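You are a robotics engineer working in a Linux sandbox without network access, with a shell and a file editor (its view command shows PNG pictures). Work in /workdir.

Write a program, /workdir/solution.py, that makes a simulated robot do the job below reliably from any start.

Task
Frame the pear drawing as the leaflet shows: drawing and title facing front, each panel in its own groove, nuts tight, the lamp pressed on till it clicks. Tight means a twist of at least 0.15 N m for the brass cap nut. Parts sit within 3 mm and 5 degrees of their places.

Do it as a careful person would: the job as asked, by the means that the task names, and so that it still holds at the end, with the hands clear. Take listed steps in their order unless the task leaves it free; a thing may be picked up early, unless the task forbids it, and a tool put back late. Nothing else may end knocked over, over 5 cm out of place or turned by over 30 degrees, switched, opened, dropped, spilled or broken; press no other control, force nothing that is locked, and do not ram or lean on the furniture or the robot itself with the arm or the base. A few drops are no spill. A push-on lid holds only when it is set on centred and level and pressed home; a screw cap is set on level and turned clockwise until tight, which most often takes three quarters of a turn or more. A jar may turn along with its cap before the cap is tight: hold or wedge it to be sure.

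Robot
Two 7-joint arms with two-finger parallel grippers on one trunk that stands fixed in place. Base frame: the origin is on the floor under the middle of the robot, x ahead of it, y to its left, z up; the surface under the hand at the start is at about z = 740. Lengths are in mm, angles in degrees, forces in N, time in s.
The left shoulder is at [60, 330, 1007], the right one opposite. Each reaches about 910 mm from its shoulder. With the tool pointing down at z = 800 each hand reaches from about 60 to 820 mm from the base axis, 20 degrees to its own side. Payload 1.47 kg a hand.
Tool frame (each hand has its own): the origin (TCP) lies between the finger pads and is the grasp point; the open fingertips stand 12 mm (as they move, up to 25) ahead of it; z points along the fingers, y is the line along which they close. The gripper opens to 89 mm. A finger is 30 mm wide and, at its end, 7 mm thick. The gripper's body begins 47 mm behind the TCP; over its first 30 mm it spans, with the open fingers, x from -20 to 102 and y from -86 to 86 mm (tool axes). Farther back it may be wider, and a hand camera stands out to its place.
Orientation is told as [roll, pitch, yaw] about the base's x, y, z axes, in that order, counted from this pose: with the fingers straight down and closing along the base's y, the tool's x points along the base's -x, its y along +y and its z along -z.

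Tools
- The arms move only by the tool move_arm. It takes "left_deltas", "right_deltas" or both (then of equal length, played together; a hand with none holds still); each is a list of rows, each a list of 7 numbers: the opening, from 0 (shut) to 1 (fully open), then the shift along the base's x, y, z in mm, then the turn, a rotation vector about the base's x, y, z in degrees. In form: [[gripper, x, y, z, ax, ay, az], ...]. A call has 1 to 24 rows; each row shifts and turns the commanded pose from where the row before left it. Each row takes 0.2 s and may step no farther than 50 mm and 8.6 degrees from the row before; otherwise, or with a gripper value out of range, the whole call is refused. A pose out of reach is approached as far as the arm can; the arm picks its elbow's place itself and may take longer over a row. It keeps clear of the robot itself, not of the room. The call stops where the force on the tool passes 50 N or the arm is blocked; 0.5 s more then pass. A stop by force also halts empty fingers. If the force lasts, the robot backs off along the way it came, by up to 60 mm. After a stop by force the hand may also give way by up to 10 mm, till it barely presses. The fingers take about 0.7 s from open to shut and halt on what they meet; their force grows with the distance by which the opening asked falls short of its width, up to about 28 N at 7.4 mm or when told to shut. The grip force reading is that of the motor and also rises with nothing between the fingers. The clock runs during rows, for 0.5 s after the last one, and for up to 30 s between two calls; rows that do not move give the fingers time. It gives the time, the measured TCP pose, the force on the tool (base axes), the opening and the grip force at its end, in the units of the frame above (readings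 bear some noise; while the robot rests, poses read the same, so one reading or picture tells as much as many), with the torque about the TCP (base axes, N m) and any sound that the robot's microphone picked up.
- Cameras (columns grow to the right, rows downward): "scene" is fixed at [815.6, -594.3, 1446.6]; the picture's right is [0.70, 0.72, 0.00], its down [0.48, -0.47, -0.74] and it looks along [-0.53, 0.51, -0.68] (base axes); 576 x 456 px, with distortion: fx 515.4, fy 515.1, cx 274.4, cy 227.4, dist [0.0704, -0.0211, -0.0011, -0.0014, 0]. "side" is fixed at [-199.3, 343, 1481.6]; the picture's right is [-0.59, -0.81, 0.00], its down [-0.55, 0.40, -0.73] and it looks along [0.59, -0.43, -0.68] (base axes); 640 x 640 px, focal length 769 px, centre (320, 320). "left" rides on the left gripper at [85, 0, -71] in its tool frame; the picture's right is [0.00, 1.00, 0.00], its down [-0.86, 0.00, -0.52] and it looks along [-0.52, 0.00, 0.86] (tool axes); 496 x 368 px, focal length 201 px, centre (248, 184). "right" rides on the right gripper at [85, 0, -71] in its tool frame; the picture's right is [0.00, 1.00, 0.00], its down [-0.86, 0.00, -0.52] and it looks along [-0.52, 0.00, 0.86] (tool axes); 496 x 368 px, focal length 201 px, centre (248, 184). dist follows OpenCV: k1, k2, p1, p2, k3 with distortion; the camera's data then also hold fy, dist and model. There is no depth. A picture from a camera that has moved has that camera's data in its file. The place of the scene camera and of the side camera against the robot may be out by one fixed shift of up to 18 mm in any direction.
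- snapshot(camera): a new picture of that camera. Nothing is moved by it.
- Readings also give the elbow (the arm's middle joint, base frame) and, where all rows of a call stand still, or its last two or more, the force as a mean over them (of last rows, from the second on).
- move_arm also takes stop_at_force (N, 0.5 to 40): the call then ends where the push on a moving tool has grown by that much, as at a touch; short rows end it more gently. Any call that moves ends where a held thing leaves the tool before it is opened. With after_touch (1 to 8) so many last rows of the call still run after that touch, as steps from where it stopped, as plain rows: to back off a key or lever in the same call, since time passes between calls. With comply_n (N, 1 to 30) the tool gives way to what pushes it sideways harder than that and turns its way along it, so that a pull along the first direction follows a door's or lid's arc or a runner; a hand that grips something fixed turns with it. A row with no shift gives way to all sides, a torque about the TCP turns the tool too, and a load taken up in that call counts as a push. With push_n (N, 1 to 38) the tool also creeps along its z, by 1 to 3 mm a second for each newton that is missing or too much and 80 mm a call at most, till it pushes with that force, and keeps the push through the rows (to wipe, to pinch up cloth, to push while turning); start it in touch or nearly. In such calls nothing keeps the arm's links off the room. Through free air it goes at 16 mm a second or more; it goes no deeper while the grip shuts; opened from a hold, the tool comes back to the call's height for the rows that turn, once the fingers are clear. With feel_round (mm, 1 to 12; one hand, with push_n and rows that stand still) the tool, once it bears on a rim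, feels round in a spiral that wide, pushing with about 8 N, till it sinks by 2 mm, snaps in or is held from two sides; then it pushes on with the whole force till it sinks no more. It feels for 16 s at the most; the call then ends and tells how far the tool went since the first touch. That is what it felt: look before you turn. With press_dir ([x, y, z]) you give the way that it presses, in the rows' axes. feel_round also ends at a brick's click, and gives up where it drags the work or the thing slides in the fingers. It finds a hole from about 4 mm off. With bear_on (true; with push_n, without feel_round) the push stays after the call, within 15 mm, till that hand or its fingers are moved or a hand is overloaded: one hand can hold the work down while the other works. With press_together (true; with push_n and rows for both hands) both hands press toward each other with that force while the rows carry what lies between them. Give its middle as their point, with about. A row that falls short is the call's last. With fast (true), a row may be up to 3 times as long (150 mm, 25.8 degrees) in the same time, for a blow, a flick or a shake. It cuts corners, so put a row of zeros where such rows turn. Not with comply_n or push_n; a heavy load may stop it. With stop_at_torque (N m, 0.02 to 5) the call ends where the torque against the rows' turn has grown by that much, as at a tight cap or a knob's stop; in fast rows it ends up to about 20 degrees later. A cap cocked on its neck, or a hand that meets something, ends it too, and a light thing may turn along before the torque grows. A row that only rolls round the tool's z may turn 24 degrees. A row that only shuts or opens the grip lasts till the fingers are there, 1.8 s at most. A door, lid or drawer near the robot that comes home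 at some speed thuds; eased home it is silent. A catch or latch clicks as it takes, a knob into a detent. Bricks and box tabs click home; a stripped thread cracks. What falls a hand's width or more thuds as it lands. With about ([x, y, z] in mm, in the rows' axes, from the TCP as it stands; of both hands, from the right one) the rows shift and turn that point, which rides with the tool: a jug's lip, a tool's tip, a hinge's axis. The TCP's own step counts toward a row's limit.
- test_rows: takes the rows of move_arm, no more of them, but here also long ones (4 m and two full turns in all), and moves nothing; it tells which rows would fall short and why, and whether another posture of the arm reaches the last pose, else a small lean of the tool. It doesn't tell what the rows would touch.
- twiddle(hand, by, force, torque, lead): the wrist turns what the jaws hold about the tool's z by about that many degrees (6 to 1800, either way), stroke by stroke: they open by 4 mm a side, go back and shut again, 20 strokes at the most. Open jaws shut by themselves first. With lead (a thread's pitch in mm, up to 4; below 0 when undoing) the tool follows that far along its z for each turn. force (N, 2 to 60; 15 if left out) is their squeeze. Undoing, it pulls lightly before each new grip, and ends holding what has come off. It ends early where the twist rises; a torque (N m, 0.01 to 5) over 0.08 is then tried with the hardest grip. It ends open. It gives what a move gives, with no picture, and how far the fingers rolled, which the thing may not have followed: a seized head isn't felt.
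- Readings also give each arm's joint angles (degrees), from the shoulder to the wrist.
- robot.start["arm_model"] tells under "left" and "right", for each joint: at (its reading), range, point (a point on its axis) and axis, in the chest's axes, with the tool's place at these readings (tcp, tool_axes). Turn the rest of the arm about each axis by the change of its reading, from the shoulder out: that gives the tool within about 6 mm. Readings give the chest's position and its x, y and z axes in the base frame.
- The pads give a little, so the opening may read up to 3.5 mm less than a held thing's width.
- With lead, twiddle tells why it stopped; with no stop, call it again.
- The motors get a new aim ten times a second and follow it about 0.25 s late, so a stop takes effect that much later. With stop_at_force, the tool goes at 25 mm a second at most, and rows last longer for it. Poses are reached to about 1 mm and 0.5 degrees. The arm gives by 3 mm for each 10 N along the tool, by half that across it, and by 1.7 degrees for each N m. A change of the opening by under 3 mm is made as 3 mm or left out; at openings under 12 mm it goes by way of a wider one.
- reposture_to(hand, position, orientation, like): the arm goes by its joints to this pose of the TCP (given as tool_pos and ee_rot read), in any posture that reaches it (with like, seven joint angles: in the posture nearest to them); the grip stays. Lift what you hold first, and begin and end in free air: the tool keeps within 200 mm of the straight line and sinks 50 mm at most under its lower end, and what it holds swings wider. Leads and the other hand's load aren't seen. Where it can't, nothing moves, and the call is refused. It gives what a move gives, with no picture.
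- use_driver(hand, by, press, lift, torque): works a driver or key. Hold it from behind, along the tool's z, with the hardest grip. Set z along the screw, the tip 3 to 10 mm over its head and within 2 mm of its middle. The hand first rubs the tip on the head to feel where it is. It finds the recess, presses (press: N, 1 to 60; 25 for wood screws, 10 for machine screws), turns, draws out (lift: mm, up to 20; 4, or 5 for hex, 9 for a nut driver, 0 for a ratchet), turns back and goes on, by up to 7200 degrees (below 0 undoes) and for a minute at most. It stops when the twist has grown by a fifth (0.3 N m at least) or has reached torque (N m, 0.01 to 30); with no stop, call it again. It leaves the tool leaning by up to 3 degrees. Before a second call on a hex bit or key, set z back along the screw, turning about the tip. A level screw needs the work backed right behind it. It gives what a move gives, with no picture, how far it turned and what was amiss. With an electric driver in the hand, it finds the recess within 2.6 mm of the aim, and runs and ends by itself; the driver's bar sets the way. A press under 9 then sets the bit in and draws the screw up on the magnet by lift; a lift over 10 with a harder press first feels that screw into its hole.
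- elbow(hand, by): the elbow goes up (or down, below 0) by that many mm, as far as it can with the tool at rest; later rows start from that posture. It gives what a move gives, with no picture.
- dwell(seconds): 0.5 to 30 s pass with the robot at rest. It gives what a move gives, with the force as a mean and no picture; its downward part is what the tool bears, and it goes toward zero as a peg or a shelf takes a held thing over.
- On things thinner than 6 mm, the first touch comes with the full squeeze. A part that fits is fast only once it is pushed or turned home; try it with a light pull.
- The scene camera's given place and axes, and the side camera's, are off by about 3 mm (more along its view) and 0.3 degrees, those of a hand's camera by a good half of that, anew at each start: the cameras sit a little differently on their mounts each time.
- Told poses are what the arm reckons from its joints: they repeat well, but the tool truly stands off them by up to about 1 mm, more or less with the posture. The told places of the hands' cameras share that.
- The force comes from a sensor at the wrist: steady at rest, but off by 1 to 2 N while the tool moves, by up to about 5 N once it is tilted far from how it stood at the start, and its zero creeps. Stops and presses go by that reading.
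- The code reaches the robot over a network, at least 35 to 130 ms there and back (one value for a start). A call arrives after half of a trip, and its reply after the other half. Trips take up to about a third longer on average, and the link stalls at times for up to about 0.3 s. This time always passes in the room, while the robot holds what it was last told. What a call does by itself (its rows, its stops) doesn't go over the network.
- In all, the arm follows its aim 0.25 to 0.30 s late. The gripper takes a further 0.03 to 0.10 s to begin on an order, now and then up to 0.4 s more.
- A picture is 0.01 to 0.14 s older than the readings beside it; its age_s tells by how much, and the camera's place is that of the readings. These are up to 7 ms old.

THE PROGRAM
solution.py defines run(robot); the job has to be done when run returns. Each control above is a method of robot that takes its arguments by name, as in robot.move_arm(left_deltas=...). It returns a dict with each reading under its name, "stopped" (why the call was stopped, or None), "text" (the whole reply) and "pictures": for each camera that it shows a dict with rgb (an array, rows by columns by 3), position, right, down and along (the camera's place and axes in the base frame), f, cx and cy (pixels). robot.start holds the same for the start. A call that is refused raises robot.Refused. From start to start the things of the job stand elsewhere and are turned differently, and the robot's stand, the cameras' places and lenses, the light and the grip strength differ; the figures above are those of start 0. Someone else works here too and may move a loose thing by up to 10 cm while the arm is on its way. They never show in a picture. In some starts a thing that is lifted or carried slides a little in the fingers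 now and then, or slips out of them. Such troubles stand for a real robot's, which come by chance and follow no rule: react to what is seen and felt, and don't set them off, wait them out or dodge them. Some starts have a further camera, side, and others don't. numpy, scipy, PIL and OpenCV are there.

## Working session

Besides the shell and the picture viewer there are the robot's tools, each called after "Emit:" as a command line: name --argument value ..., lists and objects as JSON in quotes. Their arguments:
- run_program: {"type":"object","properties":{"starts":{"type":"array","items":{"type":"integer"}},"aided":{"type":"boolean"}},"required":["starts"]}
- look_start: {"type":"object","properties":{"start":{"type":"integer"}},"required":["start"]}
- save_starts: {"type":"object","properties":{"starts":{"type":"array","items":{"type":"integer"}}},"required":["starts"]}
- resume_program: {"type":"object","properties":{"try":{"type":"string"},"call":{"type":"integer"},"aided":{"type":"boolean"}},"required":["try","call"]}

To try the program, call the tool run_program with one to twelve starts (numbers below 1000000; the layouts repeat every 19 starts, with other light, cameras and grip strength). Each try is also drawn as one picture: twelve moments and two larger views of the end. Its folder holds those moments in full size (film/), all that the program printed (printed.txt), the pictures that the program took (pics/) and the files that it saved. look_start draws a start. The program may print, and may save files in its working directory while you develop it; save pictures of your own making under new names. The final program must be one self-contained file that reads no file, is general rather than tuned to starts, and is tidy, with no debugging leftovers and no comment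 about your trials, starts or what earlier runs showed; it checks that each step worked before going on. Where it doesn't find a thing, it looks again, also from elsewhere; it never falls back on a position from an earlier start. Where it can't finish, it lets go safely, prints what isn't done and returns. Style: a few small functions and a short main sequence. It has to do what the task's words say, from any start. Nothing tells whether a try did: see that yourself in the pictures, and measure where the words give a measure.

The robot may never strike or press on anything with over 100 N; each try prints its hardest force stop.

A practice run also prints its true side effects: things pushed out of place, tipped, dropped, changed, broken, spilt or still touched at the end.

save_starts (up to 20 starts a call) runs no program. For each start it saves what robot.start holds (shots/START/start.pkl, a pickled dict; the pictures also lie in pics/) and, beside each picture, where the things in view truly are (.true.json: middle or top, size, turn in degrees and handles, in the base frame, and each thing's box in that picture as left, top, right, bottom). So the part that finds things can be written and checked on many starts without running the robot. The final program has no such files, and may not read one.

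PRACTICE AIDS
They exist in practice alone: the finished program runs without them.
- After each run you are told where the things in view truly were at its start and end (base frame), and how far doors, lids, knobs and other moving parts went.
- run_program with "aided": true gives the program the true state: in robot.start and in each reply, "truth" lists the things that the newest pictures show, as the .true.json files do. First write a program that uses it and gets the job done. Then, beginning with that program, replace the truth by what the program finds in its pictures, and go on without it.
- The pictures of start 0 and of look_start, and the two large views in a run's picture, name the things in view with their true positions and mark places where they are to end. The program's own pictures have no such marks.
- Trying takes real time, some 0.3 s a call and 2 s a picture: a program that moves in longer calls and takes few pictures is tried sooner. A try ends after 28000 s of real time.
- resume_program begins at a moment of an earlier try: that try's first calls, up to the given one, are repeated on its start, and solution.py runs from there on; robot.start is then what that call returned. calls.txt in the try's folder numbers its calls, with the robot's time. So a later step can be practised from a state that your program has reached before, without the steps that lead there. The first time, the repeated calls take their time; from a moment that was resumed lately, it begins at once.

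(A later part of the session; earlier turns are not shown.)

```bash
cd /workdir && cat tmp/logged.py; echo ------; cat tmp/x1.py | head -60; echo -----; cat build.py dry.py ed.py cl.sh lg.sh tmp/s.py; cat dev.py
```

```text
import pickle,time,os
_T0=time.time();_S={'clock':0,'n':0,'snaps':[],'k':0}
def log(*a):
    with open('log.txt','a') as f: print(f"{_S['clock']:6.0f} #{_S['n']}",*a,file=f)
def _r(v,n=1): return np.round(np.asarray(v,float),n).tolist()
def _pr(T): return _r(np.r_[T[:3,3],gap(pose(),T)[1]])
def _rel(A,B): return _r(np.r_[gap(A,B)],1)
_vi=View.__init__
def _init(s,picture,hand,rb):
    _vi(s,picture,hand,rb);s.raw=({k:picture[k] for k in('rgb','position','right','down','along','f','cx','cy')},hand.side,rb);s.truth=_S.get('truth')
View.__init__=_init
_call=Hand.call
def _c(s,control,**a):
    rows=a.get(s.side+'_deltas');_S['n']+=1
    r=getattr(s.robot,control)(**a);_S['clock']=r['clock']
    extra={k:r[k] for k in r if not k.startswith(('left_','right_','left j','right j','chest','text','stopped','pict','clock','truth','stops'))}
    if control!='snapshot':
        with open('calls.log','a') as f: print(f"{r['clock']:6.0f} #{_S['n']}",s.side[0],control,len(rows or ()),a.get('stop_at_force',''),r[s.side+'_tool_pos'],r[s.side+'_ee_rot'],'F',r[s.side+'_contact_force'],'M',r[s.side+'_moment'],'w',r[s.side+'_grip_width'],'q',_r(r[s.side+'_joint angles'],0),r['stopped'] or '',extra or '',file=f)
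    if extra or r['stopped'] and "row's line" not in r['stopped'] or control=='twiddle': log('   !',s.side,control,r[s.side+'_tool_pos'],r[s.side+'_contact_force'],r[s.side+'_moment'],r['stopped'],extra)
    class R:
        pass
    real=s.robot;fake=R();setattr(fake,control,lambda **k:r);s.robot=fake
    try: return _call(s,control,**a)
    finally: s.robot=real
Hand.call=_c
def _state(hands):
    sc=hands[0].scene
    return dict(board=sc.board,leaflet=sc.leaflet.pose,rack=sc.rack,parts=[(p.pose,SEATS.index(p.seat) if p.seat else None) for p in sc.parts],mounts={h.side:h.mount for h in hands})
_find=Scene.find
def _f(s,views):
    _S['k']+=1;pickle.dump([v.raw for v in views],open('survey.pk' if not s.known else f"resurvey{_S['k']}.pk",'wb'));_find(s,views)
    log('survey',len(views),_r(s.board[:2,3]),[(p.name,None if p.pose is None else _r(p.middle,0)) for p in s.parts if not p.seat and p.name not in PANELS])
Scene.find=_f
_np=next_plan
def next_plan(hands,name):
    pickle.dump(_state(hands),open(f"state{_S['n']}.pk",'wb'));t=time.time()
    p=_np(hands,name);a,b=p.part.pose@p.tool,p.goal@p.tool
    log(f"PLAN {p.part.name} {p.hand.side} c{p.cost:.0f} w{p.width:.0f} lean {angle(a[:3,2],-Z):.0f}/{angle(b[:3,2],-Z):.0f} tip{_r(apply(p.tool,(0,0,fingertip(p.width))),0)} to {p.seat.name} {_r(p.goal[:3,3],0)} ({time.time()-t:.0f}s, real {time.time()-_T0:.0f})")
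    return p
_fo=fit_one
_pick=pick
def pick(plan):
    global fit_one
    def fo(shape,T,sigma,views,blockers,reaches=(5,3,2,1.5)):
        F=_fo(shape,T,sigma,views,blockers,reaches);log('  seen',_rel(T,F),'support %.2f'%support(shape,F,views,blockers))
        pickle.dump(dict(views=[v.raw for v in views],state=_state([plan.hand,plan.hand.other]),part=plan.hand.scene.parts.index(plan.part),T=F),open(f"m{_S['n']}.pk",'wb'));return F
    fit_one=fo
    try: _pick(plan)
    finally: fit_one=_fo
_measure=measure
def measure(plan,views,sigma,frame,guesses):
    st=_state([plan.hand,plan.hand.other]);T,goal=_measure(plan,views,sigma,frame,guesses);b=plan.hand.scene.others(plan.part)
    log('  meas d',_rel(plan.part.pose,T),'goal',_r(goal[:3,3]-plan.goal[:3,3]),'off',_rel(goal,T),'sup',[round(support(plan.part.shape,T,[v],b),2).item() for v in views],_tr(plan.part,T,views))
    pickle.dump(dict(views=[v.raw for v in views],backs=[v.backdrop and v.backdrop.raw for v in views],truth=[v.truth for v in views],state=st,part=plan.hand.scene.parts.index(plan.part),T=T,goal=plan.goal,seat=SEATS.index(plan.seat) if plan.seat in SEATS else None,sigma=sigma,frame=frame,guesses=guesses,side=plan.hand.side),open(f"m{_S['n']}.pk",'wb'))
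    return T,goal
_print=print
def print(*a,**k):
    if 'file' not in k: log('>>>',*a)
    _print(*a,**k)
_snap=Hand.snap
def _s(s):
    _S['n']+=1;real=s.robot
    class R:
        def snapshot(_,**k):
            r=real.snapshot(**k);_S['truth']=r.get('truth');return r
    s.robot=R()
    try: return _snap(s)
    finally: s.robot=real
def _tr(part,T,views):
    ts=[t for v in views for t in (v.truth or ()) if isinstance(t,dict) and part.name.split()[0] in t['name'] and 'centre' in t]
    if not ts: return ''
    c=apply(T,(part.shape.corners.min(0)+part.shape.corners.max(0))/2);t=min(ts,key=lambda t:norm(c-t['centre']))
    return f"err {_r(c-t['centre'])} tilt {t.get('tilt')}"
_press=press
def press(hands,plan,goal,height):
    log('  press',plan.part.name,_r(height),'top',_r(apply(goal,plan.seat.top)));_press(hands,plan,goal,height)
_dip=dip
def dip(plan,aim,height):
    _dip(plan,aim,height);h=plan.hand
    log('  dip aim',_r(aim-plan.goal[:3,3]),'foot',_r(plan.part.pose[:3,3]-plan.goal[:3,3]),'F',_r(h.force))
Hand.snap=_s
------
import pickle,time,os
_T0=time.time();_S={'clock':0,'n':0,'snaps':[],'k':0}
def log(*a):
    with open('log.txt','a') as f: print(f"{_S['clock']:6.0f} #{_S['n']}",*a,file=f)
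def _r(v,n=1): return np.round(np.asarray(v,float),n).tolist()
def _pr(T): return _r(np.r_[T[:3,3],gap(pose(),T)[1]])
def _rel(A,B): return _r(np.r_[gap(A,B)],1)
_vi=View.__init__
def _init(s,picture,hand,rb):
    _vi(s,picture,hand,rb);s.raw=({k:picture[k] for k in('rgb','position','right','down','along','f','cx','cy')},hand.side,rb);s.truth=_S.get('truth')
View.__init__=_init
_call=Hand.call
def _c(s,control,**a):
    rows=a.get(s.side+'_deltas');_S['n']+=1
    r=getattr(s.robot,control)(**a);_S['clock']=r['clock']
    extra={k:r[k] for k in r if not k.startswith(('left_','right_','left j','right j','chest','text','stopped','pict','clock','truth','stops'))}
    if control!='snapshot':
        with open('calls.log','a') as f: print(f"{r['clock']:6.0f} #{_S['n']}",s.side[0],control,len(rows or ()),a.get('stop_at_force',''),r[s.side+'_tool_pos'],r[s.side+'_ee_rot'],'F',r[s.side+'_contact_force'],'M',r[s.side+'_moment'],'w',r[s.side+'_grip_width'],'q',_r(r[s.side+'_joint angles'],0),r['stopped'] or '',extra or '',file=f)
    if extra or r['stopped'] and "row's line" not in r['stopped'] or control=='twiddle': log('   !',s.side,control,r[s.side+'_tool_pos'],r[s.side+'_contact_force'],r[s.side+'_moment'],r['stopped'],extra)
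    class R:
        pass
    real=s.robot;fake=R();setattr(fake,control,lambda **k:r);s.robot=fake
    try: return _call(s,control,**a)
    finally: s.robot=real
Hand.call=_c
def _state(hands):
    sc=hands[0].scene
    return dict(board=sc.board,leaflet=sc.leaflet.pose,rack=sc.rack,parts=[(p.pose,SEATS.index(p.seat) if p.seat else None) for p in sc.parts],mounts={h.side:h.mount for h in hands})
_find=Scene.find
def _f(s,views):
    _S['k']+=1;pickle.dump([v.raw for v in views],open('survey.pk' if not s.known else f"resurvey{_S['k']}.pk",'wb'));_find(s,views)
    log('survey',len(views),_r(s.board[:2,3]),[(p.name,None if p.pose is None else _r(p.middle,0)) for p in s.parts if not p.seat and p.name not in PANELS])
Scene.find=_f
_np=next_plan
def next_plan(hands,name):
    pickle.dump(_state(hands),open(f"state{_S['n']}.pk",'wb'));t=time.time()
    p=_np(hands,name);a,b=p.part.pose@p.tool,p.goal@p.tool
    log(f"PLAN {p.part.name} {p.hand.side} c{p.cost:.0f} w{p.width:.0f} lean {angle(a[:3,2],-Z):.0f}/{angle(b[:3,2],-Z):.0f} tip{_r(apply(p.tool,(0,0,fingertip(p.width))),0)} to {p.seat.name} {_r(p.goal[:3,3],0)} ({time.time()-t:.0f}s, real {time.time()-_T0:.0f})")
    return p
_fo=fit_one
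_pick=pick
def pick(plan):
    global fit_one
    def fo(shape,T,sigma,views,blockers,reaches=(5,3,2,1.5)):
        F=_fo(shape,T,sigma,views,blockers,reaches);log('  seen',_rel(T,F),'support %.2f'%support(shape,F,views,blockers))
        pickle.dump(dict(views=[v.raw for v in views],state=_state([plan.hand,plan.hand.other]),part=plan.hand.scene.parts.index(plan.part),T=F),open(f"m{_S['n']}.pk",'wb'));return F
    fit_one=fo
    try: _pick(plan)
    finally: fit_one=_fo
_measure=measure
def measure(plan,views,sigma,frame,guesses):
    st=_state([plan.hand,plan.hand.other]);T,goal=_measure(plan,views,sigma,frame,guesses);b=plan.hand.scene.others(plan.part)
    log('  meas d',_rel(plan.part.pose,T),'goal',_r(goal[:3,3]-plan.goal[:3,3]),'off',_rel(goal,T),'sup',[round(support(plan.part.shape,T,[v],b),2).item() for v in views],_tr(plan.part,T,views))
    pickle.dump(dict(views=[v.raw for v in views],backs=[v.backdrop and v.backdrop.raw for v in views],truth=[v.truth for v in views],state=st,part=plan.hand.scene.parts.index(plan.part),T=T,goal=plan.goal,seat=SEATS.index(plan.seat) if plan.seat in SEATS else None,sigma=sigma,frame=frame,guesses=guesses,side=plan.hand.side),open(f"m{_S['n']}.pk",'wb'))
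    return T,goal
_print=print
def print(*a,**k):
    if 'file' not in k: log('>>>',*a)
    _print(*a,**k)
_snap=Hand.snap
-----
import glob,sys
src=''.join(open(f).read() for f in sorted(glob.glob('/workdir/src/*.py')))
if len(sys.argv)>1: src+='\n'+open(sys.argv[1]).read()
open('/workdir/solution.py','w').write(src)
"""dry run of solution.py on a kinematic fake robot: python dry.py LAYOUT"""
import sys,os,pickle,numpy as np
os.makedirs('/tmp/dry',exist_ok=True);os.chdir('/tmp/dry')
for f in('log.txt','calls.log'):
    if os.path.exists(f): os.remove(f)
s=int(sys.argv[1]);G={'__name__':'sol'};exec(compile(open('/workdir/solution.py').read(),'solution.py','exec'),G);globals().update({k:v for k,v in G.items() if k[0]!='_' and k!='print'})
class Robot:
    class Refused(Exception): pass
    def __init__(r):
        r.start=pickle.load(open(f'/workdir/shots/{s}/start.pkl','rb'));r.t=0;r.n=0
        r.arm={k:Arm(r.start,k) for k in('left','right')};r.q={k:np.array(r.start[k+'_joint angles']) for k in r.arm}
        r.T={k:tool_pose(r.start,k) for k in r.arm};r.w={k:88.7 for k in r.arm}
    def rep(r,**k):
        d=dict(clock=r.t,stopped=None,text='');r.n+=1
        for h in r.arm:
            d.update({h+'_tool_pos':r.T[h][:3,3].round(1).tolist(),h+'_ee_rot':Rotation.from_matrix(r.T[h][:3,:3]@np.diag([-1.,1,-1])).as_euler('xyz',degrees=True).round(2).tolist(),h+'_grip_width':r.w[h],h+'_joint angles':r.q[h].tolist(),h+'_contact_force':[0,0,0],h+'_moment':[0,0,0]})
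        d.update(k);return d
    def move_arm(r,left_deltas=None,right_deltas=None,stop_at_force=None,**k):
        h='left' if left_deltas else 'right';rows=left_deltas or right_deltas;assert len(rows)<=24
        f=sys._getframe();names=[]
        while f:
            names.append(f.f_code.co_name)
            if f.f_code.co_name=='pick' and 'plan' in f.f_locals: plan=f.f_locals['plan']
            f=f.f_back
        for row in rows:
            assert norm(np.array(row[1:4]))<=50 and norm(np.array(row[4:]))<=8.6
            r.T[h]=pose(r.T[h][:3,3]+row[1:4],pose(turn=row[4:])[:3,:3]@r.T[h][:3,:3]);r.q[h]=r.arm[h].solve(r.T[h][None],r.q[h])[0][0];r.t+=.2
        if row[0]>0: r.w[h]=row[0]*88.7
        elif 'grip' in names: r.w[h]=plan.width if 'pick' in names else 0
        r.t+=.6
        if 'press' in names and stop_at_force: return r.rep(stopped="row's line",heard='snap')
        return r.rep()
    def reposture_to(r,hand,position,orientation,like):
        r.T[hand]=tool_pose({'a_tool_pos':position,'a_ee_rot':orientation},'a');r.q[hand]=np.array(like);r.t+=3;return r.rep()
    def twiddle(r,hand,**k): r.t+=150;r.w[hand]=36;return r.rep(stopped='the twist at the wrist rose to the torque asked for',**{'fingers rolled':2100})
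    def dwell(r,**k): return r.rep()
    def snapshot(r,camera):
        C=r.T[camera]@CAMERA;r.t+=.6
        return r.rep(pictures={camera:dict(rgb=np.full((368,496,3),99,np.uint8),position=C[:3,3],right=C[:3,0],down=C[:3,1],along=C[:3,2],f=201,cx=248,cy=184)})
B,L,P=pickle.load(open(f'/workdir/tmp/scene{s}.pk','rb'))
def find(sc,views):
    if not sc.known:
        sc.board=sc.plinth.pose=sc.holders.pose=B;sc.leaflet.pose=L;sc.known=True
        for p,T in zip(sc.parts,P): p.pose=T
        sc.rack={p.name:p.pose for p in sc.parts}
Scene.find=find;G['find_board']=lambda v:B;G['support']=lambda *a:np.float64(.6)
r=Robot();G['run'](r);print(s,'clock',round(r.t),'calls',r.n)
def sub(f,*pairs):
    s=open('/workdir/src/'+f).read()
    for a,b in zip(pairs[::2],pairs[1::2]):
        assert a in s,(f,a)
        s=s.replace(a,b)
    open('/workdir/src/'+f,'w').write(s)
def between(f,a,b,new):
    s=open('/workdir/src/'+f).read();i=s.index(a);j=s.index(b,i+1) if b else len(s)
    open('/workdir/src/'+f,'w').write(s[:i]+new+s[j:])
cl () 
{ 
    awk -v a=$2 -v b=$3 '{n=substr($2,2)+0} n>=a && n<=b' runs/$1/calls.log | sed 's/, / /g; s/q \[[^]]*\]//; s/stopped in row/STOP/; s/(.*hand): the force on the tool//; s/move_arm //' | cut -c1-${4:-125}
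}
# lg RUN from to : compact log
lg(){ awk -v a=$2 -v b=$3 '{n=substr($2,2)+0} n>=a && n<=b' runs/$1/log.txt | cut -c8- | sed 's/, / /g; s/-0\.0/0/g; s/\.0\b//g; s/  */ /g; s/\b0\./\./g; s/ tilt / t/' | cut -c1-${4:-135}; }
exec(open('/workdir/dev.py').read())
run=sys.argv[1];ims=[]
size=int(sys.argv[2]);ks=[int(k) for k in sys.argv[3]]
for n in sys.argv[4:]:
    m=mload(glob.glob(f'/workdir/runs/{run}/m{n}.pk')[0]);p=m['part']
    for k in ks:
        if k>=len(m['views']): continue
        v=m['views'][k];c=v.project(apply(m['T'],p.shape.middle));c=np.clip(c,size/2,v.size-size/2);crop=np.r_[c-size/2,c+size/2]
        for it in ([],[(p.shape,m['T'])]+[t for t in m['scene'].fixed() if t.name in('post','plinth','long rail','lamp arm')]):
            im=cv2.resize(overlay(v,it,450/size,grown(m['scene'].others(p),-.3),crop=crop),(450,450));cv2.putText(im,n,(3,18),0,.6,(0,0,255),2);ims.append(im)
montage(ims,'/workdir/tmp/m1.png',4)
import sys,glob,pickle,time
sys.path.insert(0,'/workdir')
for _f in sorted(glob.glob('/workdir/src/*.py')): exec(compile(open(_f).read(),_f,'exec'))
from tools import load,montage,truth,lastrun
np.set_printoptions(precision=2,suppress=True,linewidth=200)
def tool(p,yaw=0,pitch=0,roll=0): return pose(p,Rotation.from_euler('xyz',[roll,pitch,yaw],degrees=True).as_matrix()@np.diag([-1.,1,-1]))
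class FakeHand:
    def __init__(s,side='right'): s.mount=pose();s.side=side;s.backdrop=None
def survey_views(s):
    f=sorted(glob.glob(f'/workdir/runs/*_start{s}/survey.pk'))[-1]
    hs={k:FakeHand(k) for k in('left','right')}
    return [View(p,hs[k],rb) for p,k,rb in load(f)]
COLS=[(255,255,0),(255,0,255),(0,255,255),(0,0,255),(255,100,0),(255,255,255),(0,255,0),(0,128,255)]
def overlay(v,items,s=2,blockers=NO_BOXES,crop=None):
    im=cv2.resize(np.clip(v.image[...,::-1],0,255).astype(np.uint8),None,fx=s,fy=s,interpolation=cv2.INTER_CUBIC)
    for k,t in enumerate(items):
        sh,T=(t.shape,t.pose) if isinstance(t,Thing) else t
        if T is None: continue
        for x,y in (v.edges(sh,T,blockers)[1]+.5)*s-.5: cv2.circle(im,(int(x+.5),int(y+.5)),0 if s<3 else 1,COLS[k%8],-1)
    return im if crop is None else im[int(crop[1]*s):int(crop[3]*s),int(crop[0]*s):int(crop[2]*s)]
def vortho(v,o,u,w,ur,wr,s=1,grid=100):
    a=np.arange(ur[0],ur[1],1/s);b=np.arange(wr[0],wr[1],1/s)
    P=np.array(o)+a[None,:,None]*np.array(u)+b[:,None,None]*np.array(w)
    q=v.project(P).astype(np.float32)
    im=np.clip(cv2.remap(v.image[...,::-1].copy(),q[...,0],q[...,1],cv2.INTER_CUBIC),0,255).astype(np.uint8)
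    for t in np.arange(np.ceil(ur[0]/grid)*grid,ur[1],grid):
        x=int((t-ur[0])*s); cv2.putText(im,str(int(t)),(x-8,12),0,.35,(255,255,0))
        for k in np.arange(np.ceil(wr[0]/grid)*grid,wr[1],grid): cv2.circle(im,(x,int((k-wr[0])*s)),1,(255,255,0),-1)
    for t in np.arange(np.ceil(wr[0]/grid)*grid,wr[1],grid): cv2.putText(im,str(int(t)),(2,int((t-wr[0])*s)+4),0,.35,(255,255,0))
    return im
def pr(T): return None if T is None else np.r_[T[:3,3],gap(pose(),T)[1]].round(1).tolist()
def plinth_at(s): return np.array([t['centre'][:2] for t in truth(s%19) if 'plinth' in t['name']][0]+[746])
def start_of(s): return load(f'/workdir/shots/{s%19}/start.pkl')
def calib(s):
    vs=survey_views(s);return vs,calibrate(find_board(vs[:2]),vs)
ALL=[0,1,2,3,4,5,6,7,8,9,10,11,12,14,15,16,17,18]
def pfit(build,p,views,sigma=None,blockers=NO_BOXES,reaches=(4,3,2,1.5,1.5)):
    """build(p)->lines (n,2,3) in base frame, and boxes that hide"""
    p=np.array(p,float);p0=p.copy();sigma=np.ones(len(p))*5 if sigma is None else np.array(sigma,float)
    for reach in reaches:
        L,Bx=build(p);L=np.array(L);n=np.maximum(1,norm(L[:,1]-L[:,0])//2).astype(int)
        k=np.repeat(np.arange(len(L)),n);sh=np.concatenate([(np.arange(m)+1)/(m+1) for m in n])[:,None]
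        pts=lambda q:(lambda M:M[k,0]*(1-sh)+M[k,1]*sh)(np.array(build(q)[0]))
        P=pts(p);J=np.stack([(pts(p+.01*e)-P)/.01 for e in np.eye(len(p))],-1);al=unit(L[k,1]-L[k,0]);F=[]
        for v in views:
            ok=v.shows(P,np.vstack([blockers,grown(np.array(Bx).reshape(-1,4,4),-.15)]))
            px=v.project(P[ok]);nm=unit(v.project(P[ok]+al[ok])-px)[:,::-1]*(1,-1)
            F.append((np.einsum('ni,nij->nj',v.pull(P[ok],nm),J[ok]),*v.steps(px,nm,reach,POST)))
        p+=robust_step(*map(np.concatenate,zip(*F)),reach,sigma,p-p0)
    return p
def boxes_lines(bs): return [e for b in bs for e in box_edges(b)]
def scene_of(s,fresh=False):
    import os
    f=f'/workdir/tmp/scene{s}.pk';sc=Scene()
    if fresh or not os.path.exists(f):
        vs=survey_views(s);sc.board=find_board(vs[:2]);sc.find(vs)
        pickle.dump((sc.board,sc.leaflet.pose,[p.pose for p in sc.parts]),open(f,'wb'))
    B,sc.leaflet.pose,P=load(f);sc.board=sc.plinth.pose=sc.holders.pose=B;sc.known=True
    for p,T in zip(sc.parts,P): p.pose=T
    return sc
TN={'short rail':'short','long rail':'long','lamp':'picture lamp','nut':'nut','post':'post'}
def terr(t,s):
    if t.pose is None: return None
    c=apply(t.pose,(t.shape.corners.min(0)+t.shape.corners.max(0))/2)
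    C=apply(t.pose,t.shape.corners);c2=(C.min(0)+C.max(0))/2
    tr=[x for x in truth(s%19) if TN.get(t.name,t.name) in x['name']]
    return round(float(min([min(norm(c-x['centre']),norm(c2-x['centre'])) for x in tr])),1)
def mload(f):
    m=load(f);st=m['state'];sc=Scene();sc.board=sc.plinth.pose=sc.holders.pose=st['board'];sc.leaflet.pose=st['leaflet'];sc.known=True;sc.rack=st.get('rack')
    for p,(T,k) in zip(sc.parts,st['parts']): p.pose,p.seat=T,None if k is None else SEATS[k]
    hs={k:FakeHand(k) for k in('left','right')}
    for k in hs: hs[k].mount=st['mounts'][k];hs[k].scene=sc
    m['views']=[View(p,hs[k],rb) for p,k,rb in m['views']]
    for v,b in zip(m['views'],m.get('backs',())): v.backdrop=b and View(b[0],hs[b[1]],b[2])
    m['scene']=sc;m['part']=sc.parts[m['part']];m['hands']=hs
    return m
def mshow(run,ns,s=2,plain=False,cols=2,size=None):
    ims=[]
    for n in ns:
        m=mload(glob.glob(f'/workdir/runs/{run}*/m{n}.pk')[0]);p=m['part']
        for v in m['views']:
            c=v.project(apply(m['T'],p.shape.middle));crop=None
            if size: c=np.clip(c,size/2,v.size-size/2);crop=np.r_[c-size/2,c+size/2]
            if plain: ims.append(overlay(v,[],s,crop=crop))
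            ims.append(overlay(v,[(p.shape,m['T'])]+([] if size else [m['scene'].plinth]),s,m['scene'].others(p,m['scene'].plinth),crop=crop))
    montage(ims,'/workdir/tmp/m1.png',cols)
```

```bash
cd /workdir; cat src/d_arm.py | head -110; diff <(cat tmp/logged.py) tmp/x1.py; . ./lg.sh; lg 027_start2 0 9999 | grep -v "meas d" | head -150
```

```text
# ---------------------------------------------------------------- arms

MAST = box((-160, 0), 150, (0, 2000))  # the robot's own, between the arms


def tool_pose(reply, side):
    turn = Rotation.from_euler("xyz", reply[side + "_ee_rot"], degrees=True).as_matrix()
    return pose(reply[side + "_tool_pos"], turn @ np.diag([-1.0, 1, -1]))


class Arm:
    """One arm's kinematics; works on whole batches of postures (n x 7)."""

    def __init__(self, start, side):
        model = start["arm_model"][side]
        chest = pose(start["chest position"], np.transpose(start["chest axes"]))
        self.at, self.range = np.array(model["at"]), np.array(model["range"])
        self.points, self.axes = apply(chest, model["point"]), unit(np.array(model["axis"]) @ chest[:3, :3].T)
        self.cross = np.cross(np.eye(3), self.axes[:, None])
        self.tool = chest @ pose(model["tcp"], Rotation.from_matrix(np.transpose(model["tool_axes"])).as_matrix())
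        self.shoulder = self.points[1]
        self.column = pose(self.shoulder) @ box(110, 110, (-300, 70))
        self.outward = np.sign(self.shoulder[1])
        mirror, ahead = np.diag([1, -self.outward, 1, 1]), -self.outward * self.axes[4]
        elbow, forearm, wrist = [aimed(self.points[5], z, self.axes[j]) @ mirror
                                 for z, j in ((ahead, 3), (ahead, 5), (self.tool[:3, 2], 5))]
        upper_arm = aimed(self.shoulder, self.points[3] - self.shoulder, self.axes[3])
        self.bones = np.array([upper_arm @ box(110, 140, (-45, 345)), elbow @ box((-42, 122), (-105, 50), (-388, -230)),
                               elbow @ box(80, 80, (-230, -120)), forearm @ box(70, (-100, -30), (-150, 35)),
                               wrist @ box(78, (-95, 48), 78), wrist @ box(span(-76, 76), 76, (-45, 100))])

    def links(self, q):
        """How each link has moved since the start."""
        a = np.radians(q - self.at)[..., None, None]
        links = np.tile(np.eye(4), (len(q), 7, 1, 1))
        links[..., :3, :3] += np.sin(a) * self.cross + (1 - np.cos(a)) * (self.cross @ self.cross)
        links[..., :3, 3] = self.points - (links[..., :3, :3] @ self.points[..., None])[..., 0]
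        for j in range(1, 7):
            links[:, j] = links[:, j - 1] @ links[:, j]
        return links

    def tools(self, q):
        return self.links(q)[:, 6] @ self.tool

    def boxes(self, q):
        """The arm's boxes, from the upper arm out."""
        return self.links(q)[:, [2, 3, 3, 4, 5, 5]] @ self.bones

    def slack(self, q):
        """How far the joints are from their ends, and the elbow from stretched."""
        return np.minimum(np.minimum(q - self.range[:, 0], self.range[:, 1] - q).min(-1), (q[..., 3] - 20) / 2)

    def solve(self, targets, q, rounds=4, swing=None):
        """The postures nearest to q that put the tool at the targets, and by how much they miss.

        With swing, the upper arm's roll is drawn toward that angle as well."""
        q = np.array(np.broadcast_to(q, (len(targets), 7)), float)
        for left in range(rounds, -1, -1):
            links = self.links(q)
            T = links[:, 6] @ self.tool
            shift, turn = gap(T, targets)
            error = np.c_[shift, 300 * np.radians(turn)]
            if not left:
                return q, norm(error)
            axes = (links[..., :3, :3] @ self.axes[..., None])[..., 0]
            points = (links[..., :3, :3] @ self.points[..., None])[..., 0] + links[..., :3, 3]
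            J = np.concatenate([np.cross(axes, T[:, None, :3, 3] - points), 300 * axes], 2)
            drift = np.zeros_like(q)
            if swing is not None and left > 3:
                drift[:, 2] = np.radians(np.clip(swing - q[:, 2], -25, 25))
            error = error * np.minimum(1, 150 / (norm(error)[:, None] + 1e-9)) - (drift[:, None] @ J)[:, 0]
            step = J @ np.linalg.solve(J.transpose(0, 2, 1) @ J + 100 * np.eye(6), error[..., None])
            q += np.degrees(step[..., 0] + drift)

    def postures(self, targets, swing=0):
        """Elbow-up postures for the targets, and by how much they miss."""
        q = np.tile([0, 0, 0, 110, 0, 70, 0.0], (len(targets), 1))
        ahead = self.tools(q[:1])[0, :2, 3] - self.shoulder[:2]
        wrist = (targets[:, :3, 3] - 200 * targets[:, :3, 2] - self.shoulder)[:, :2]
        q[:, 0] = np.degrees(np.angle((wrist @ (1, 1j)) / (ahead @ (1, 1j)))) * self.axes[0, 2]
        R = self.tools(q)[:, :3, :3].transpose(0, 2, 1) @ targets[:, :3, :3]
        roll = np.degrees(np.arctan2(R[:, 1, 0] - R[:, 0, 1], R[:, 0, 0] + R[:, 1, 1]))
        q[:, 6] = roll * np.sign(self.axes[6] @ self.tool[:3, 2])
        q, miss = self.solve(targets, q, 16, swing)
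        q[:, ::2] = (q[:, ::2] + 180) % 360 - 180
        return q, miss

    def track(self, paths, q):
        """The postures in which the controller follows each path (n x m poses) from q, and the worst miss."""
        postures, misses = [], []
        for targets in np.swapaxes(paths, 0, 1):
            q, miss = self.solve(targets, q)
            postures.append(q)
            misses.append(miss)
        return np.stack(postures, 1), np.max(misses, 0)
81a82,110
> def _nopanel(sc): return sc.board is not None and norm(sc.board[:2,3]-(500,-45))>20
> _np2=next_plan
> def next_plan(hands,name):
>     sc=hands[0].scene
>     if name in PANELS and _nopanel(sc):
>         ghosts=boxes_of(p for p in sc.parts if p.name in PANELS)
>         for p in sc.parts:
>             if p.name in PANELS: p.seat=[s for s in SEATS if s.name==p.name][0];p.pose=p.seat.poses(sc.board)[0]
>         _o=sc.others;sc.others=lambda *b:np.vstack([_o(*b),ghosts])
>         name=sc.empty()[0].name
>     return _np2(hands,name)
> _ins=insert;_done=set();_Q=[]
> def insert(plan,cameras):
>     hand,part,seat=plan.hand,plan.part,plan.seat
>     if seat in SEATS and part.name not in _done:
>         _done.add(part.name)
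>         if part.name in('backing board','clear pane'): _Q[:]=[(0,2.5,0),(2.5,0,0)]
>         if part.name in('nut','lamp arm','lamp','title') and _nopanel(hand.scene):
>             hand.carry([raised(plan.goal,seat.depth+20)],step=5,stop_at_force=8)
>             push,seat.push=seat.push,4
>             g=line_up(plan,cameras);log('SCAN',part.name)
>             for o in ((0,0),(1,0),(-1,0),(0,1),(0,-1),(2,0),(-2,0),(0,2),(0,-2)):
>                 dip(plan,g[:3,3]+(*o,0),max(seat.depth-10,seat.gap-3))
>                 hand.move([raised(hand.pose,g[2,3]+seat.depth+6-part.pose[2,3])],step=10)
>             seat.push=push;log('END SCAN')
>     return _ins(plan,cameras)
> _dip2=dip
> def dip(plan,aim,height):
>     _dip2(plan,aim+(_Q.pop(0) if _Q else 0),height)
#26 survey 10 [501.1 -45.7] [('short rail' [305 217 751]) ('post' [613 -243 757]) ('post' [591 -230 779]) ('long rail' [371 -190 754]) 
#26 PLAN short rail right c17 w40 lean 6/0 tip[0 0 5] to short rail [506 -46 768] (0s real 76)
#29 seen [-.4 .2 .3 -.8 .1 -.2] support .58
#47 dip aim [-.2 .2 -.4] foot [-1.1 1.6 1.5] F [-1.1 2.9 1.9]
#54 PLAN post right c24 w40 lean 26/60 tip[0 0 79] to post [506 -152 754] (1s real 141)
#57 seen [-.8 1.3 1.4 -.2 .1 .1] support .59
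#78 dip aim [.1 .3 -.1] foot [-.1 .7 12] F [-.1 .5 -.6]
#84 dip aim [.1 .3 -.1] foot [.2 .7 11.5] F [.2 .5 .1]
#90 dip aim [.1 -.3 -.1] foot [-.3 .6 11.5] F [.4 .4 -.7]
#97 PLAN post left c55 w40 lean 15/15 tip[0 0 62] to rest [471 534 751] (16s real 250)
#104 seen [-1.3 -.1 .3 .2 -.1 .1] support .65
#122 dip aim [0 0 0] foot [.5 .8 .4] F [-1.9 -1.4 4.3]
#128 PLAN post left c30 w40 lean 30/60 tip[0 -1 151] to post [506 61 754] (0s real 321)
#131 seen [-.7 1.5 -.3 -.1 -.3 -.2] support .53
#149 dip aim [-.4 .1 -.1] foot [-.6 .2 6.3] F [-.1 -.4 -1.1]
#156 PLAN backing board left c15 w3 lean 2/0 tip[0 0 114] to backing board [517 -46 784] (0s real 369)
#159 seen [.1 .1 0 0 .1 -.2] support .74
#175 dip aim [0 2.7 0] foot [0 4 149] F [-.2 -.4 -.5]
#181 dip aim [2.5 .2 0] foot [2.7 -.2 150.3] F [-.4 -.4 1]
#187 dip aim [.1 -.4 0] foot [-.1 .2 139.1] F [-.7 -.3 -.8]
#193 press backing board 17.6 top [517.5 -45.4 932]
#197 PLAN pear drawing left c22 w3 lean 0/0 tip[0 0 135] to pear drawing [510 -46 784] (0s real 494)
#200 seen [.5 0 0 0 .2 0] support .52
#216 dip aim [-.1 0 -.1] foot [-.6 0 138.3] F [-.6 -.3 -.7]
#222 press pear drawing 16.8 top [509.9 -45.7 931.8]
#226 PLAN window mount left c22 w3 lean 0/0 tip[0 0 135] to window mount [502 -46 784] (0s real 590)
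#229 seen [.1 .1 0 0 0 -.5] support .42
#252 dip aim [-.1 .1 0] foot [-.6 -1.9 139.7] F [0 -3.2 5.7]
#268 dip aim [0 -.2 .1] foot [2.6 13.4 166.2] F [-.6 -.7 .9]
#284 dip aim [-.1 -.5 .1] foot [4.5 8.2 170.8] F [-.7 -.4 1.6]
#300 dip aim [.4 .6 -.1] foot [3.8 5.8 173.3] F [-.3 -.2 1.4]
#316 dip aim [-1.1 -.3 -.1] foot [-1.6 -1.3 149.2] F [-.6 -.3 1.1]
#325 dip aim [.9 -.6 0] foot [.6 -.4 138.8] F [-.7 -.2 .2]
#331 press window mount 27.6 top [502.3 -45.7 932]
#336 PLAN clear pane left c21 w3 lean 1/0 tip[0 0 135] to clear pane [495 -46 784] (0s real 913)
#339 seen [.4 .2 0 -.1 .4 -.1] support .43
#355 dip aim [-.1 2.4 0] foot [-.3 4.1 149.1] F [-.3 -.6 1]
#361 dip aim [2.4 -.3 .1] foot [2.2 -.5 150.4] F [-.5 -.5 .2]
#367 dip aim [0 -.7 0] foot [-.1 -1 139.1] F [-.5 -.4 -.7]
#373 press clear pane 18.3 top [494.8 -45.8 932]
#377 PLAN long rail left c15 w40 lean 0/0 tip[0 0 5] to long rail [506 -46 933] (0s real 1056)
#381 seen [-1.2 1.2 -.1 .1 -.1 .1] support .84
#397 dip aim [.2 -.1 0] foot [.2 -.1 16.6] F [-.8 -.3 -1.1]
#404 PLAN nut right c5 w24 lean 0/0 tip[0 0 3] to nut [506 -152 949] (3s real 1122)
#408 seen [-1.9 1.7 .2 0 0 0] support .65
#425 dip aim [-.3 .4 0] foot [-.1 .5 7.3] F [-.4 -.2 .9]
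#429 ! right twiddle [505.3 -150.8 981.6] [0 -.2 .2] [.04 02 0] None {'fingers rolled': 1060 'strokes': 7}
#430 ! right twiddle [504.5 -151.6 979.4] [-.3 .1 .4] [01 05 0] None {'fingers rolled': 900 'strokes': 6}
#431 ! right twiddle [504.9 -150.7 979.3] [0 -.2 .6] [.04 0 0] the twist at the wrist rose to the torque asked for {'fingers rolled': 2
#433 PLAN nut right c5 w24 lean 0/0 tip[0 0 3] to nut [506 60 949] (1s real 1539)
#436 seen [-1.3 1 .1 0 0 0] support .71
#453 dip aim [-.2 0 0] foot [-.4 .5 6.6] F [-.3 .1 .8]
#457 ! right twiddle [505.9 59.3 979.8] [.2 -.1 .4] [.02 .02 0] None {'fingers rolled': 1050 'strokes': 7}
#458 ! right twiddle [506.4 58.3 977.4] [.1 -.3 .5] [.05 0 0] None {'fingers rolled': 900 'strokes': 6}
#459 ! right twiddle [507.3 59.1 978.6] [-.1 -.4 .2] [.06 02 0] the twist at the wrist rose to the torque asked for {'fingers rolled': 
#461 PLAN lamp arm right c16 w12 lean 0/0 tip[-9 0 38] to lamp arm [506 -46 949] (2s real 1886)
#464 seen [-2.1 1.3 .2 .1 -.2 -.1] support .74
#480 dip aim [-.2 .5 0] foot [-.3 1 15.4] F [.1 .3 -.1]
#487 PLAN lamp right c16 w22 lean 0/0 tip[0 0 5] to lamp [467 -46 998] (0s real 1945)
#490 seen [-1.2 2 .3 -.3 .5 -.1] support .56
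#509 dip aim [-.2 1.1 -.1] foot [-.5 1.2 1.8] F [-.1 -.4 1.1]
#513 press lamp 1.4 top [466.8 -44.7 1013.9]
#522 ! right move_arm [467 -43.7 1035.9] [-7.7 -1.4 31.9] [09 .18 .01] None {'heard': 'snap'}
#525 >>> Trouble: the lamp doesn't go home
#545 survey 8 [500.7 -45.6] [('lamp' [266 464 771]) ('title' [361 244 763])]
#545 PLAN lamp left c15 w22 lean 22/0 tip[0 0 3] to lamp [467 -46 998] (0s real 2086)
#549 seen [.3 .2 0 0 0 0] support .06
#549 >>> Trouble: the lamp is no longer where it was
#568 survey 8 [501 -46.2] [('lamp' None) ('title' [362 244 763])]
#568 >>> Trouble: the lamp is not in sight
#586 survey 8 [500.5 -45.8] [('lamp' None) ('title' [361 244 763])]
#586 >>> Trouble: the lamp is not in sight
#605 survey 8 [501.1 -45.5] [('lamp' [703 -194 762]) ('title' [361 244 763])]
#605 >>> Trouble: no hand can take the lamp
#623 survey 8 [501 -45] [('lamp' [421 509 835]) ('title' [360 245 763])]
#623 PLAN lamp left c23 w22 lean 79/15 tip[0 -1 3] to lamp [467 -45 998] (0s real 2234)
#626 seen [-.1 -.4 .1 0 0 0] support .15
#626 >>> Trouble: the lamp is no longer where it was
#647 survey 8 [500.9 -45.6] [('lamp' [422 484 844]) ('title' [361 245 763])]
#647 PLAN lamp left c15 w22 lean 28/0 tip[0 0 3] to lamp [467 -46 998] (0s real 2281)
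#650 seen [.6 -.1 0 0 .1 .1] support .07
#650 >>> Trouble: the lamp is no longer where it was
#666 survey 8 [501.3 -45.5] [('lamp' [720 -199 797]) ('title' [361 245 763])]
#666 >>> Trouble: no hand can take the lamp
#682 survey 8 [501.6 -44.7] [('lamp' [265 -336 839]) ('title' [361 245 763])]
#682 PLAN lamp right c45 w22 lean 23/90 tip[0 21 14] to lamp [468 -45 998] (0s real 2342)
#686 seen [-.7 0 -.1 0 .2 .1] support .03
#686 >>> Trouble: the lamp is no longer where it was
#702 survey 8 [501.3 -45.5] [('lamp' None) ('title' [361 244 763])]
#702 >>> Trouble: the lamp is not in sight
#704 >>> Not done: lamp title
```

```bash
cd /workdir && . ./cl.sh; cl 027_start2 512 526 130; . ./lg.sh; lg 027_start16 0 9999 260 | grep -E "survey|>>>|PLAN|!" | head -30;  lg 027_start1 0 9999 200 | grep -E "survey|>>>|!" | head -12
```

```text
  1076 #512 r 1  [466.4 -45.1 1028.9] [0.1 0.7 -90.9] F [0.1 -0.1 0.5] M [0.02 0.0 0.0] w 34.4   
  1078 #513 r 6  [465.8 -45.6 1088.4] [0.0 0.7 -90.9] F [0.0 -0.3 0.3] M [0.05 -0.02 0.0] w 34.4   
  1079 #514 r 1  [467.0 -45.8 1088.6] [0.0 0.7 -90.9] F [-0.2 -0.3 0.4] M [0.05 -0.04 0.0] w 0.0   
  1080 #515 r 2  [466.0 -44.7 1055.5] [-0.1 0.3 -90.2] F [-0.1 -0.1 0.6] M [0.02 -0.02 0.0] w 0.0   
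  1084 #516 r 12 6 [467.1 -44.4 1038.8] [0.1 -0.3 -89.7] F [-0.2 0.1 1.5] M [0.05 -0.03 0.01] w 0.0  STOP 12  changed by as much a
  1084 #517 r 1  [467.2 -45.0 1041.9] [-0.1 0.3 -90.2] F [-0.2 -0.2 0.5] M [0.04 -0.04 0.0] w 0.0   
  1086 #518 r 7 14 [466.4 -44.2 1037.8] [0.4 -0.1 -89.7] F [-2.0 -0.8 12.2] M [-0.01 -0.01 -0.01] w 0.0   
  1087 #519 r 1  [466.8 -44.3 1038.2] [0.0 0.0 -90.1] F [-0.8 0.3 6.8] M [0.05 0.02 0.02] w 0.0   
  1089 #520 r 6 22 [466.2 -44.1 1037.3] [0.4 0.2 -90.1] F [-4.5 -1.1 20.6] M [-0.04 0.09 0.0] w 0.0   
  1090 #521 r 1  [466.8 -44.3 1037.5] [-0.4 0.2 -89.9] F [-3.6 0.3 15.3] M [0.01 0.06 0.02] w 0.0   
  1092 #522 r 7 30 [467.0 -43.7 1035.9] [0.9 0.1 -90.1] F [-7.7 -1.4 31.9] M [-0.09 0.18 0.01] w 0.0   {'heard': 'snap'}
  1093 #523 r 1  [466.7 -44.1 1035.9] [-0.3 0.3 -89.8] F [-5.5 0.7 23.3] M [0.01 0.12 0.03] w 0.0   
  1095 #524 r 8 38 [467.0 -43.9 1035.6] [0.3 0.3 -90.0] F [-10.0 -0.7 41.9] M [-0.09 0.19 0.01] w 0.0   
  1096 #525 r 2  [466.4 -49.7 1048.1] [-1.2 -1.2 -90.2] F [0.5 -0.1 0.1] M [0.03 0.05 0.0] w 0.0   
  1098 #526 r 4  [467.3 -48.9 1078.8] [-1.1 -1.2 -90.3] F [0.1 -0.1 0.2] M [0.03 0.0 0.0] w 0.0   
#26 survey 10 [400.3 -44.2] [('short rail' [249 26 754]) ('post' [145 -511 861]) ('post' [471 -373 766]) ('long rail' [234 -263 754]) ('nut' [371 -305 756]) ('nut' [390 -245 756]) ('lamp arm' [456 -399 792]) ('lamp' [322 -363 754]) ('title' [261 246 763])]
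#26 PLAN short rail right c17 w40 lean 0/0 tip[0 0 5] to short rail [405 -44 768] (1s real 73)
#117 >>> Trouble: the short rail doesn't go home
#136 survey 8 [399.6 -44.9] [('short rail' [393 -110 791]) ('post' [464 -255 846]) ('post' [470 -373 766]) ('long rail' [233 -264 754]) ('nut' [369 -306 756]) ('nut' [388 -246 756]) ('lamp arm' [454 -400 792]) ('lamp' [321 -363 754]) ('title' [260 245 763])]
#136 PLAN short rail left c17 w40 lean 25/0 tip[0 0 5] to short rail [405 -45 768] (0s real 329)
#155 >>> Trouble: the short rail slipped out of the fingers
#175 survey 8 [399.6 -44] [('short rail' None) ('post' [465 -254 846]) ('post' [471 -372 766]) ('long rail' [233 -263 754]) ('nut' [389 -244 756]) ('nut' [371 -304 756]) ('lamp arm' [456 -399 792]) ('lamp' [322 -362 754]) ('title' [259 246 763])]
#175 >>> Trouble: the short rail is not in sight
#194 survey 8 [399.8 -44.2] [('short rail' None) ('post' [465 -254 846]) ('post' [470 -373 766]) ('long rail' [233 -263 754]) ('nut' [370 -305 756]) ('nut' [389 -245 756]) ('lamp arm' [455 -399 792]) ('lamp' [321 -362 754]) ('title' [260 246 763])]
#194 >>> Trouble: the short rail is not in sight
#211 survey 8 [400.6 -44.2] [('short rail' None) ('post' [466 -254 846]) ('post' [471 -372 766]) ('long rail' [234 -263 754]) ('nut' [390 -244 756]) ('nut' [371 -304 756]) ('lamp arm' [456 -399 792]) ('lamp' [322 -362 754]) ('title' [261 246 763])]
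#211 >>> Trouble: the short rail is not in sight
#228 survey 8 [400.5 -44.6] [('short rail' None) ('post' [466 -254 846]) ('post' [472 -373 766]) ('long rail' [234 -263 754]) ('nut' [390 -244 756]) ('nut' [371 -305 756]) ('lamp arm' [457 -400 792]) ('lamp' [323 -362 754]) ('title' [260 245 763])]
#228 >>> Trouble: the short rail is not in sight
#247 survey 8 [399.9 -43.7] [('short rail' None) ('post' [466 -253 846]) ('post' [472 -372 766]) ('long rail' [234 -263 754]) ('nut' [371 -303 756]) ('nut' [390 -244 756]) ('lamp arm' [457 -398 792]) ('lamp' [323 -362 754]) ('title' [258 246 763])]
#247 >>> Trouble: the short rail is not in sight
#263 survey 8 [400 -44.1] [('short rail' None) ('post' [464 -257 846]) ('post' [471 -373 766]) ('long rail' [234 -263 754]) ('nut' [370 -305 756]) ('nut' [390 -244 756]) ('lamp arm' [456 -399 792]) ('lamp' [322 -362 754]) ('title' [260 246 763])]
#263 >>> Trouble: the short rail is not in sight
#282 survey 8 [400 -44.2] [('short rail' None) ('post' [466 -254 846]) ('post' [471 -373 766]) ('long rail' [234 -263 754]) ('nut' [389 -244 756]) ('nut' [370 -304 756]) ('lamp arm' [456 -399 792]) ('lamp' [322 -362 754]) ('title' [260 246 763])]
#282 >>> Trouble: the short rail is not in sight
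#300 survey 8 [399.4 -43.7] [('short rail' None) ('post' [465 -253 846]) ('post' [471 -372 766]) ('long rail' [233 -263 754]) ('nut' [370 -304 756]) ('nut' [389 -244 756]) ('lamp arm' [456 -399 792]) ('lamp' [322 -361 754]) ('title' [259 246 763])]
#300 >>> Trouble: the short rail is not in sight
#302 >>> Not done: short rail post post backing board pear drawing window mount clear pane long rail nut nut lamp arm lamp title
#22 survey 10 [501.2 6.3] [('short rail' [624 80 753]) ('post' [635 -39 763]) ('post' [375 -372 757]) ('long rail' [371 -139 754]) ('nut' [455 -183 756]) ('nut' [471 -255 756]) ('lamp arm' [557 -349 7
#31 ! right move_arm [693.6 -341.9 873.2] [0 -.6 .1] [.08 02 0] stopped in row 21 (right hand): the held thing left the tool; the commanded pose is now the measured one {'heard': 'thud'}
#31 >>> Trouble: the post slipped out of the fingers
#48 survey 8 [500.2 6.2] [('short rail' [623 80 752]) ('post' [374 -372 757]) ('post' [712 -308 760]) ('long rail' [370 -139 754]) ('nut' [470 -255 756]) ('nut' [454 -183 756]) ('lamp arm' [556 -349 7
#78 >>> Trouble: the post is no longer where it was
#98 survey 8 [501.4 6.9] [('post' [375 -371 757]) ('post' [644 -289 760]) ('long rail' [371 -138 754]) ('nut' [470 -254 756]) ('nut' [455 -184 756]) ('lamp arm' [556 -348 792]) ('lamp' [421 -328 754])
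#248 ! right twiddle [505.7 -100.4 982.3] [-.3 -.1 .2] [.02 05 01] None {'fingers rolled': 1050 'strokes': 7}
#249 ! right twiddle [505.1 -100.8 979.6] [-.4 .1 .5] [01 06 01] None {'fingers rolled': 1080 'strokes': 7}
#250 ! right twiddle [505.5 -100.9 979.4] [-.3 -.1 .3] [.01 05 03] the twist at the wrist rose to the torque asked for {'fingers rolled': 61 'strokes': 2}
#278 ! right twiddle [505.3 111 983.6] [-.2 -.3 -.2] [.04 03 01] None {'fingers rolled': 1080 'strokes': 7}
#279 ! right twiddle [504 110.9 982.5] [-.1 -.2 -.4] [.03 02 02] None {'fingers rolled': 1080 'strokes': 7}
#280 ! right twiddle [504.6 111.1 982.4] [-.5 -.3 -.4] [.04 08 02] the twist at the wrist rose to the torque asked for {'fingers rolled': 10 'strokes': 2}
```

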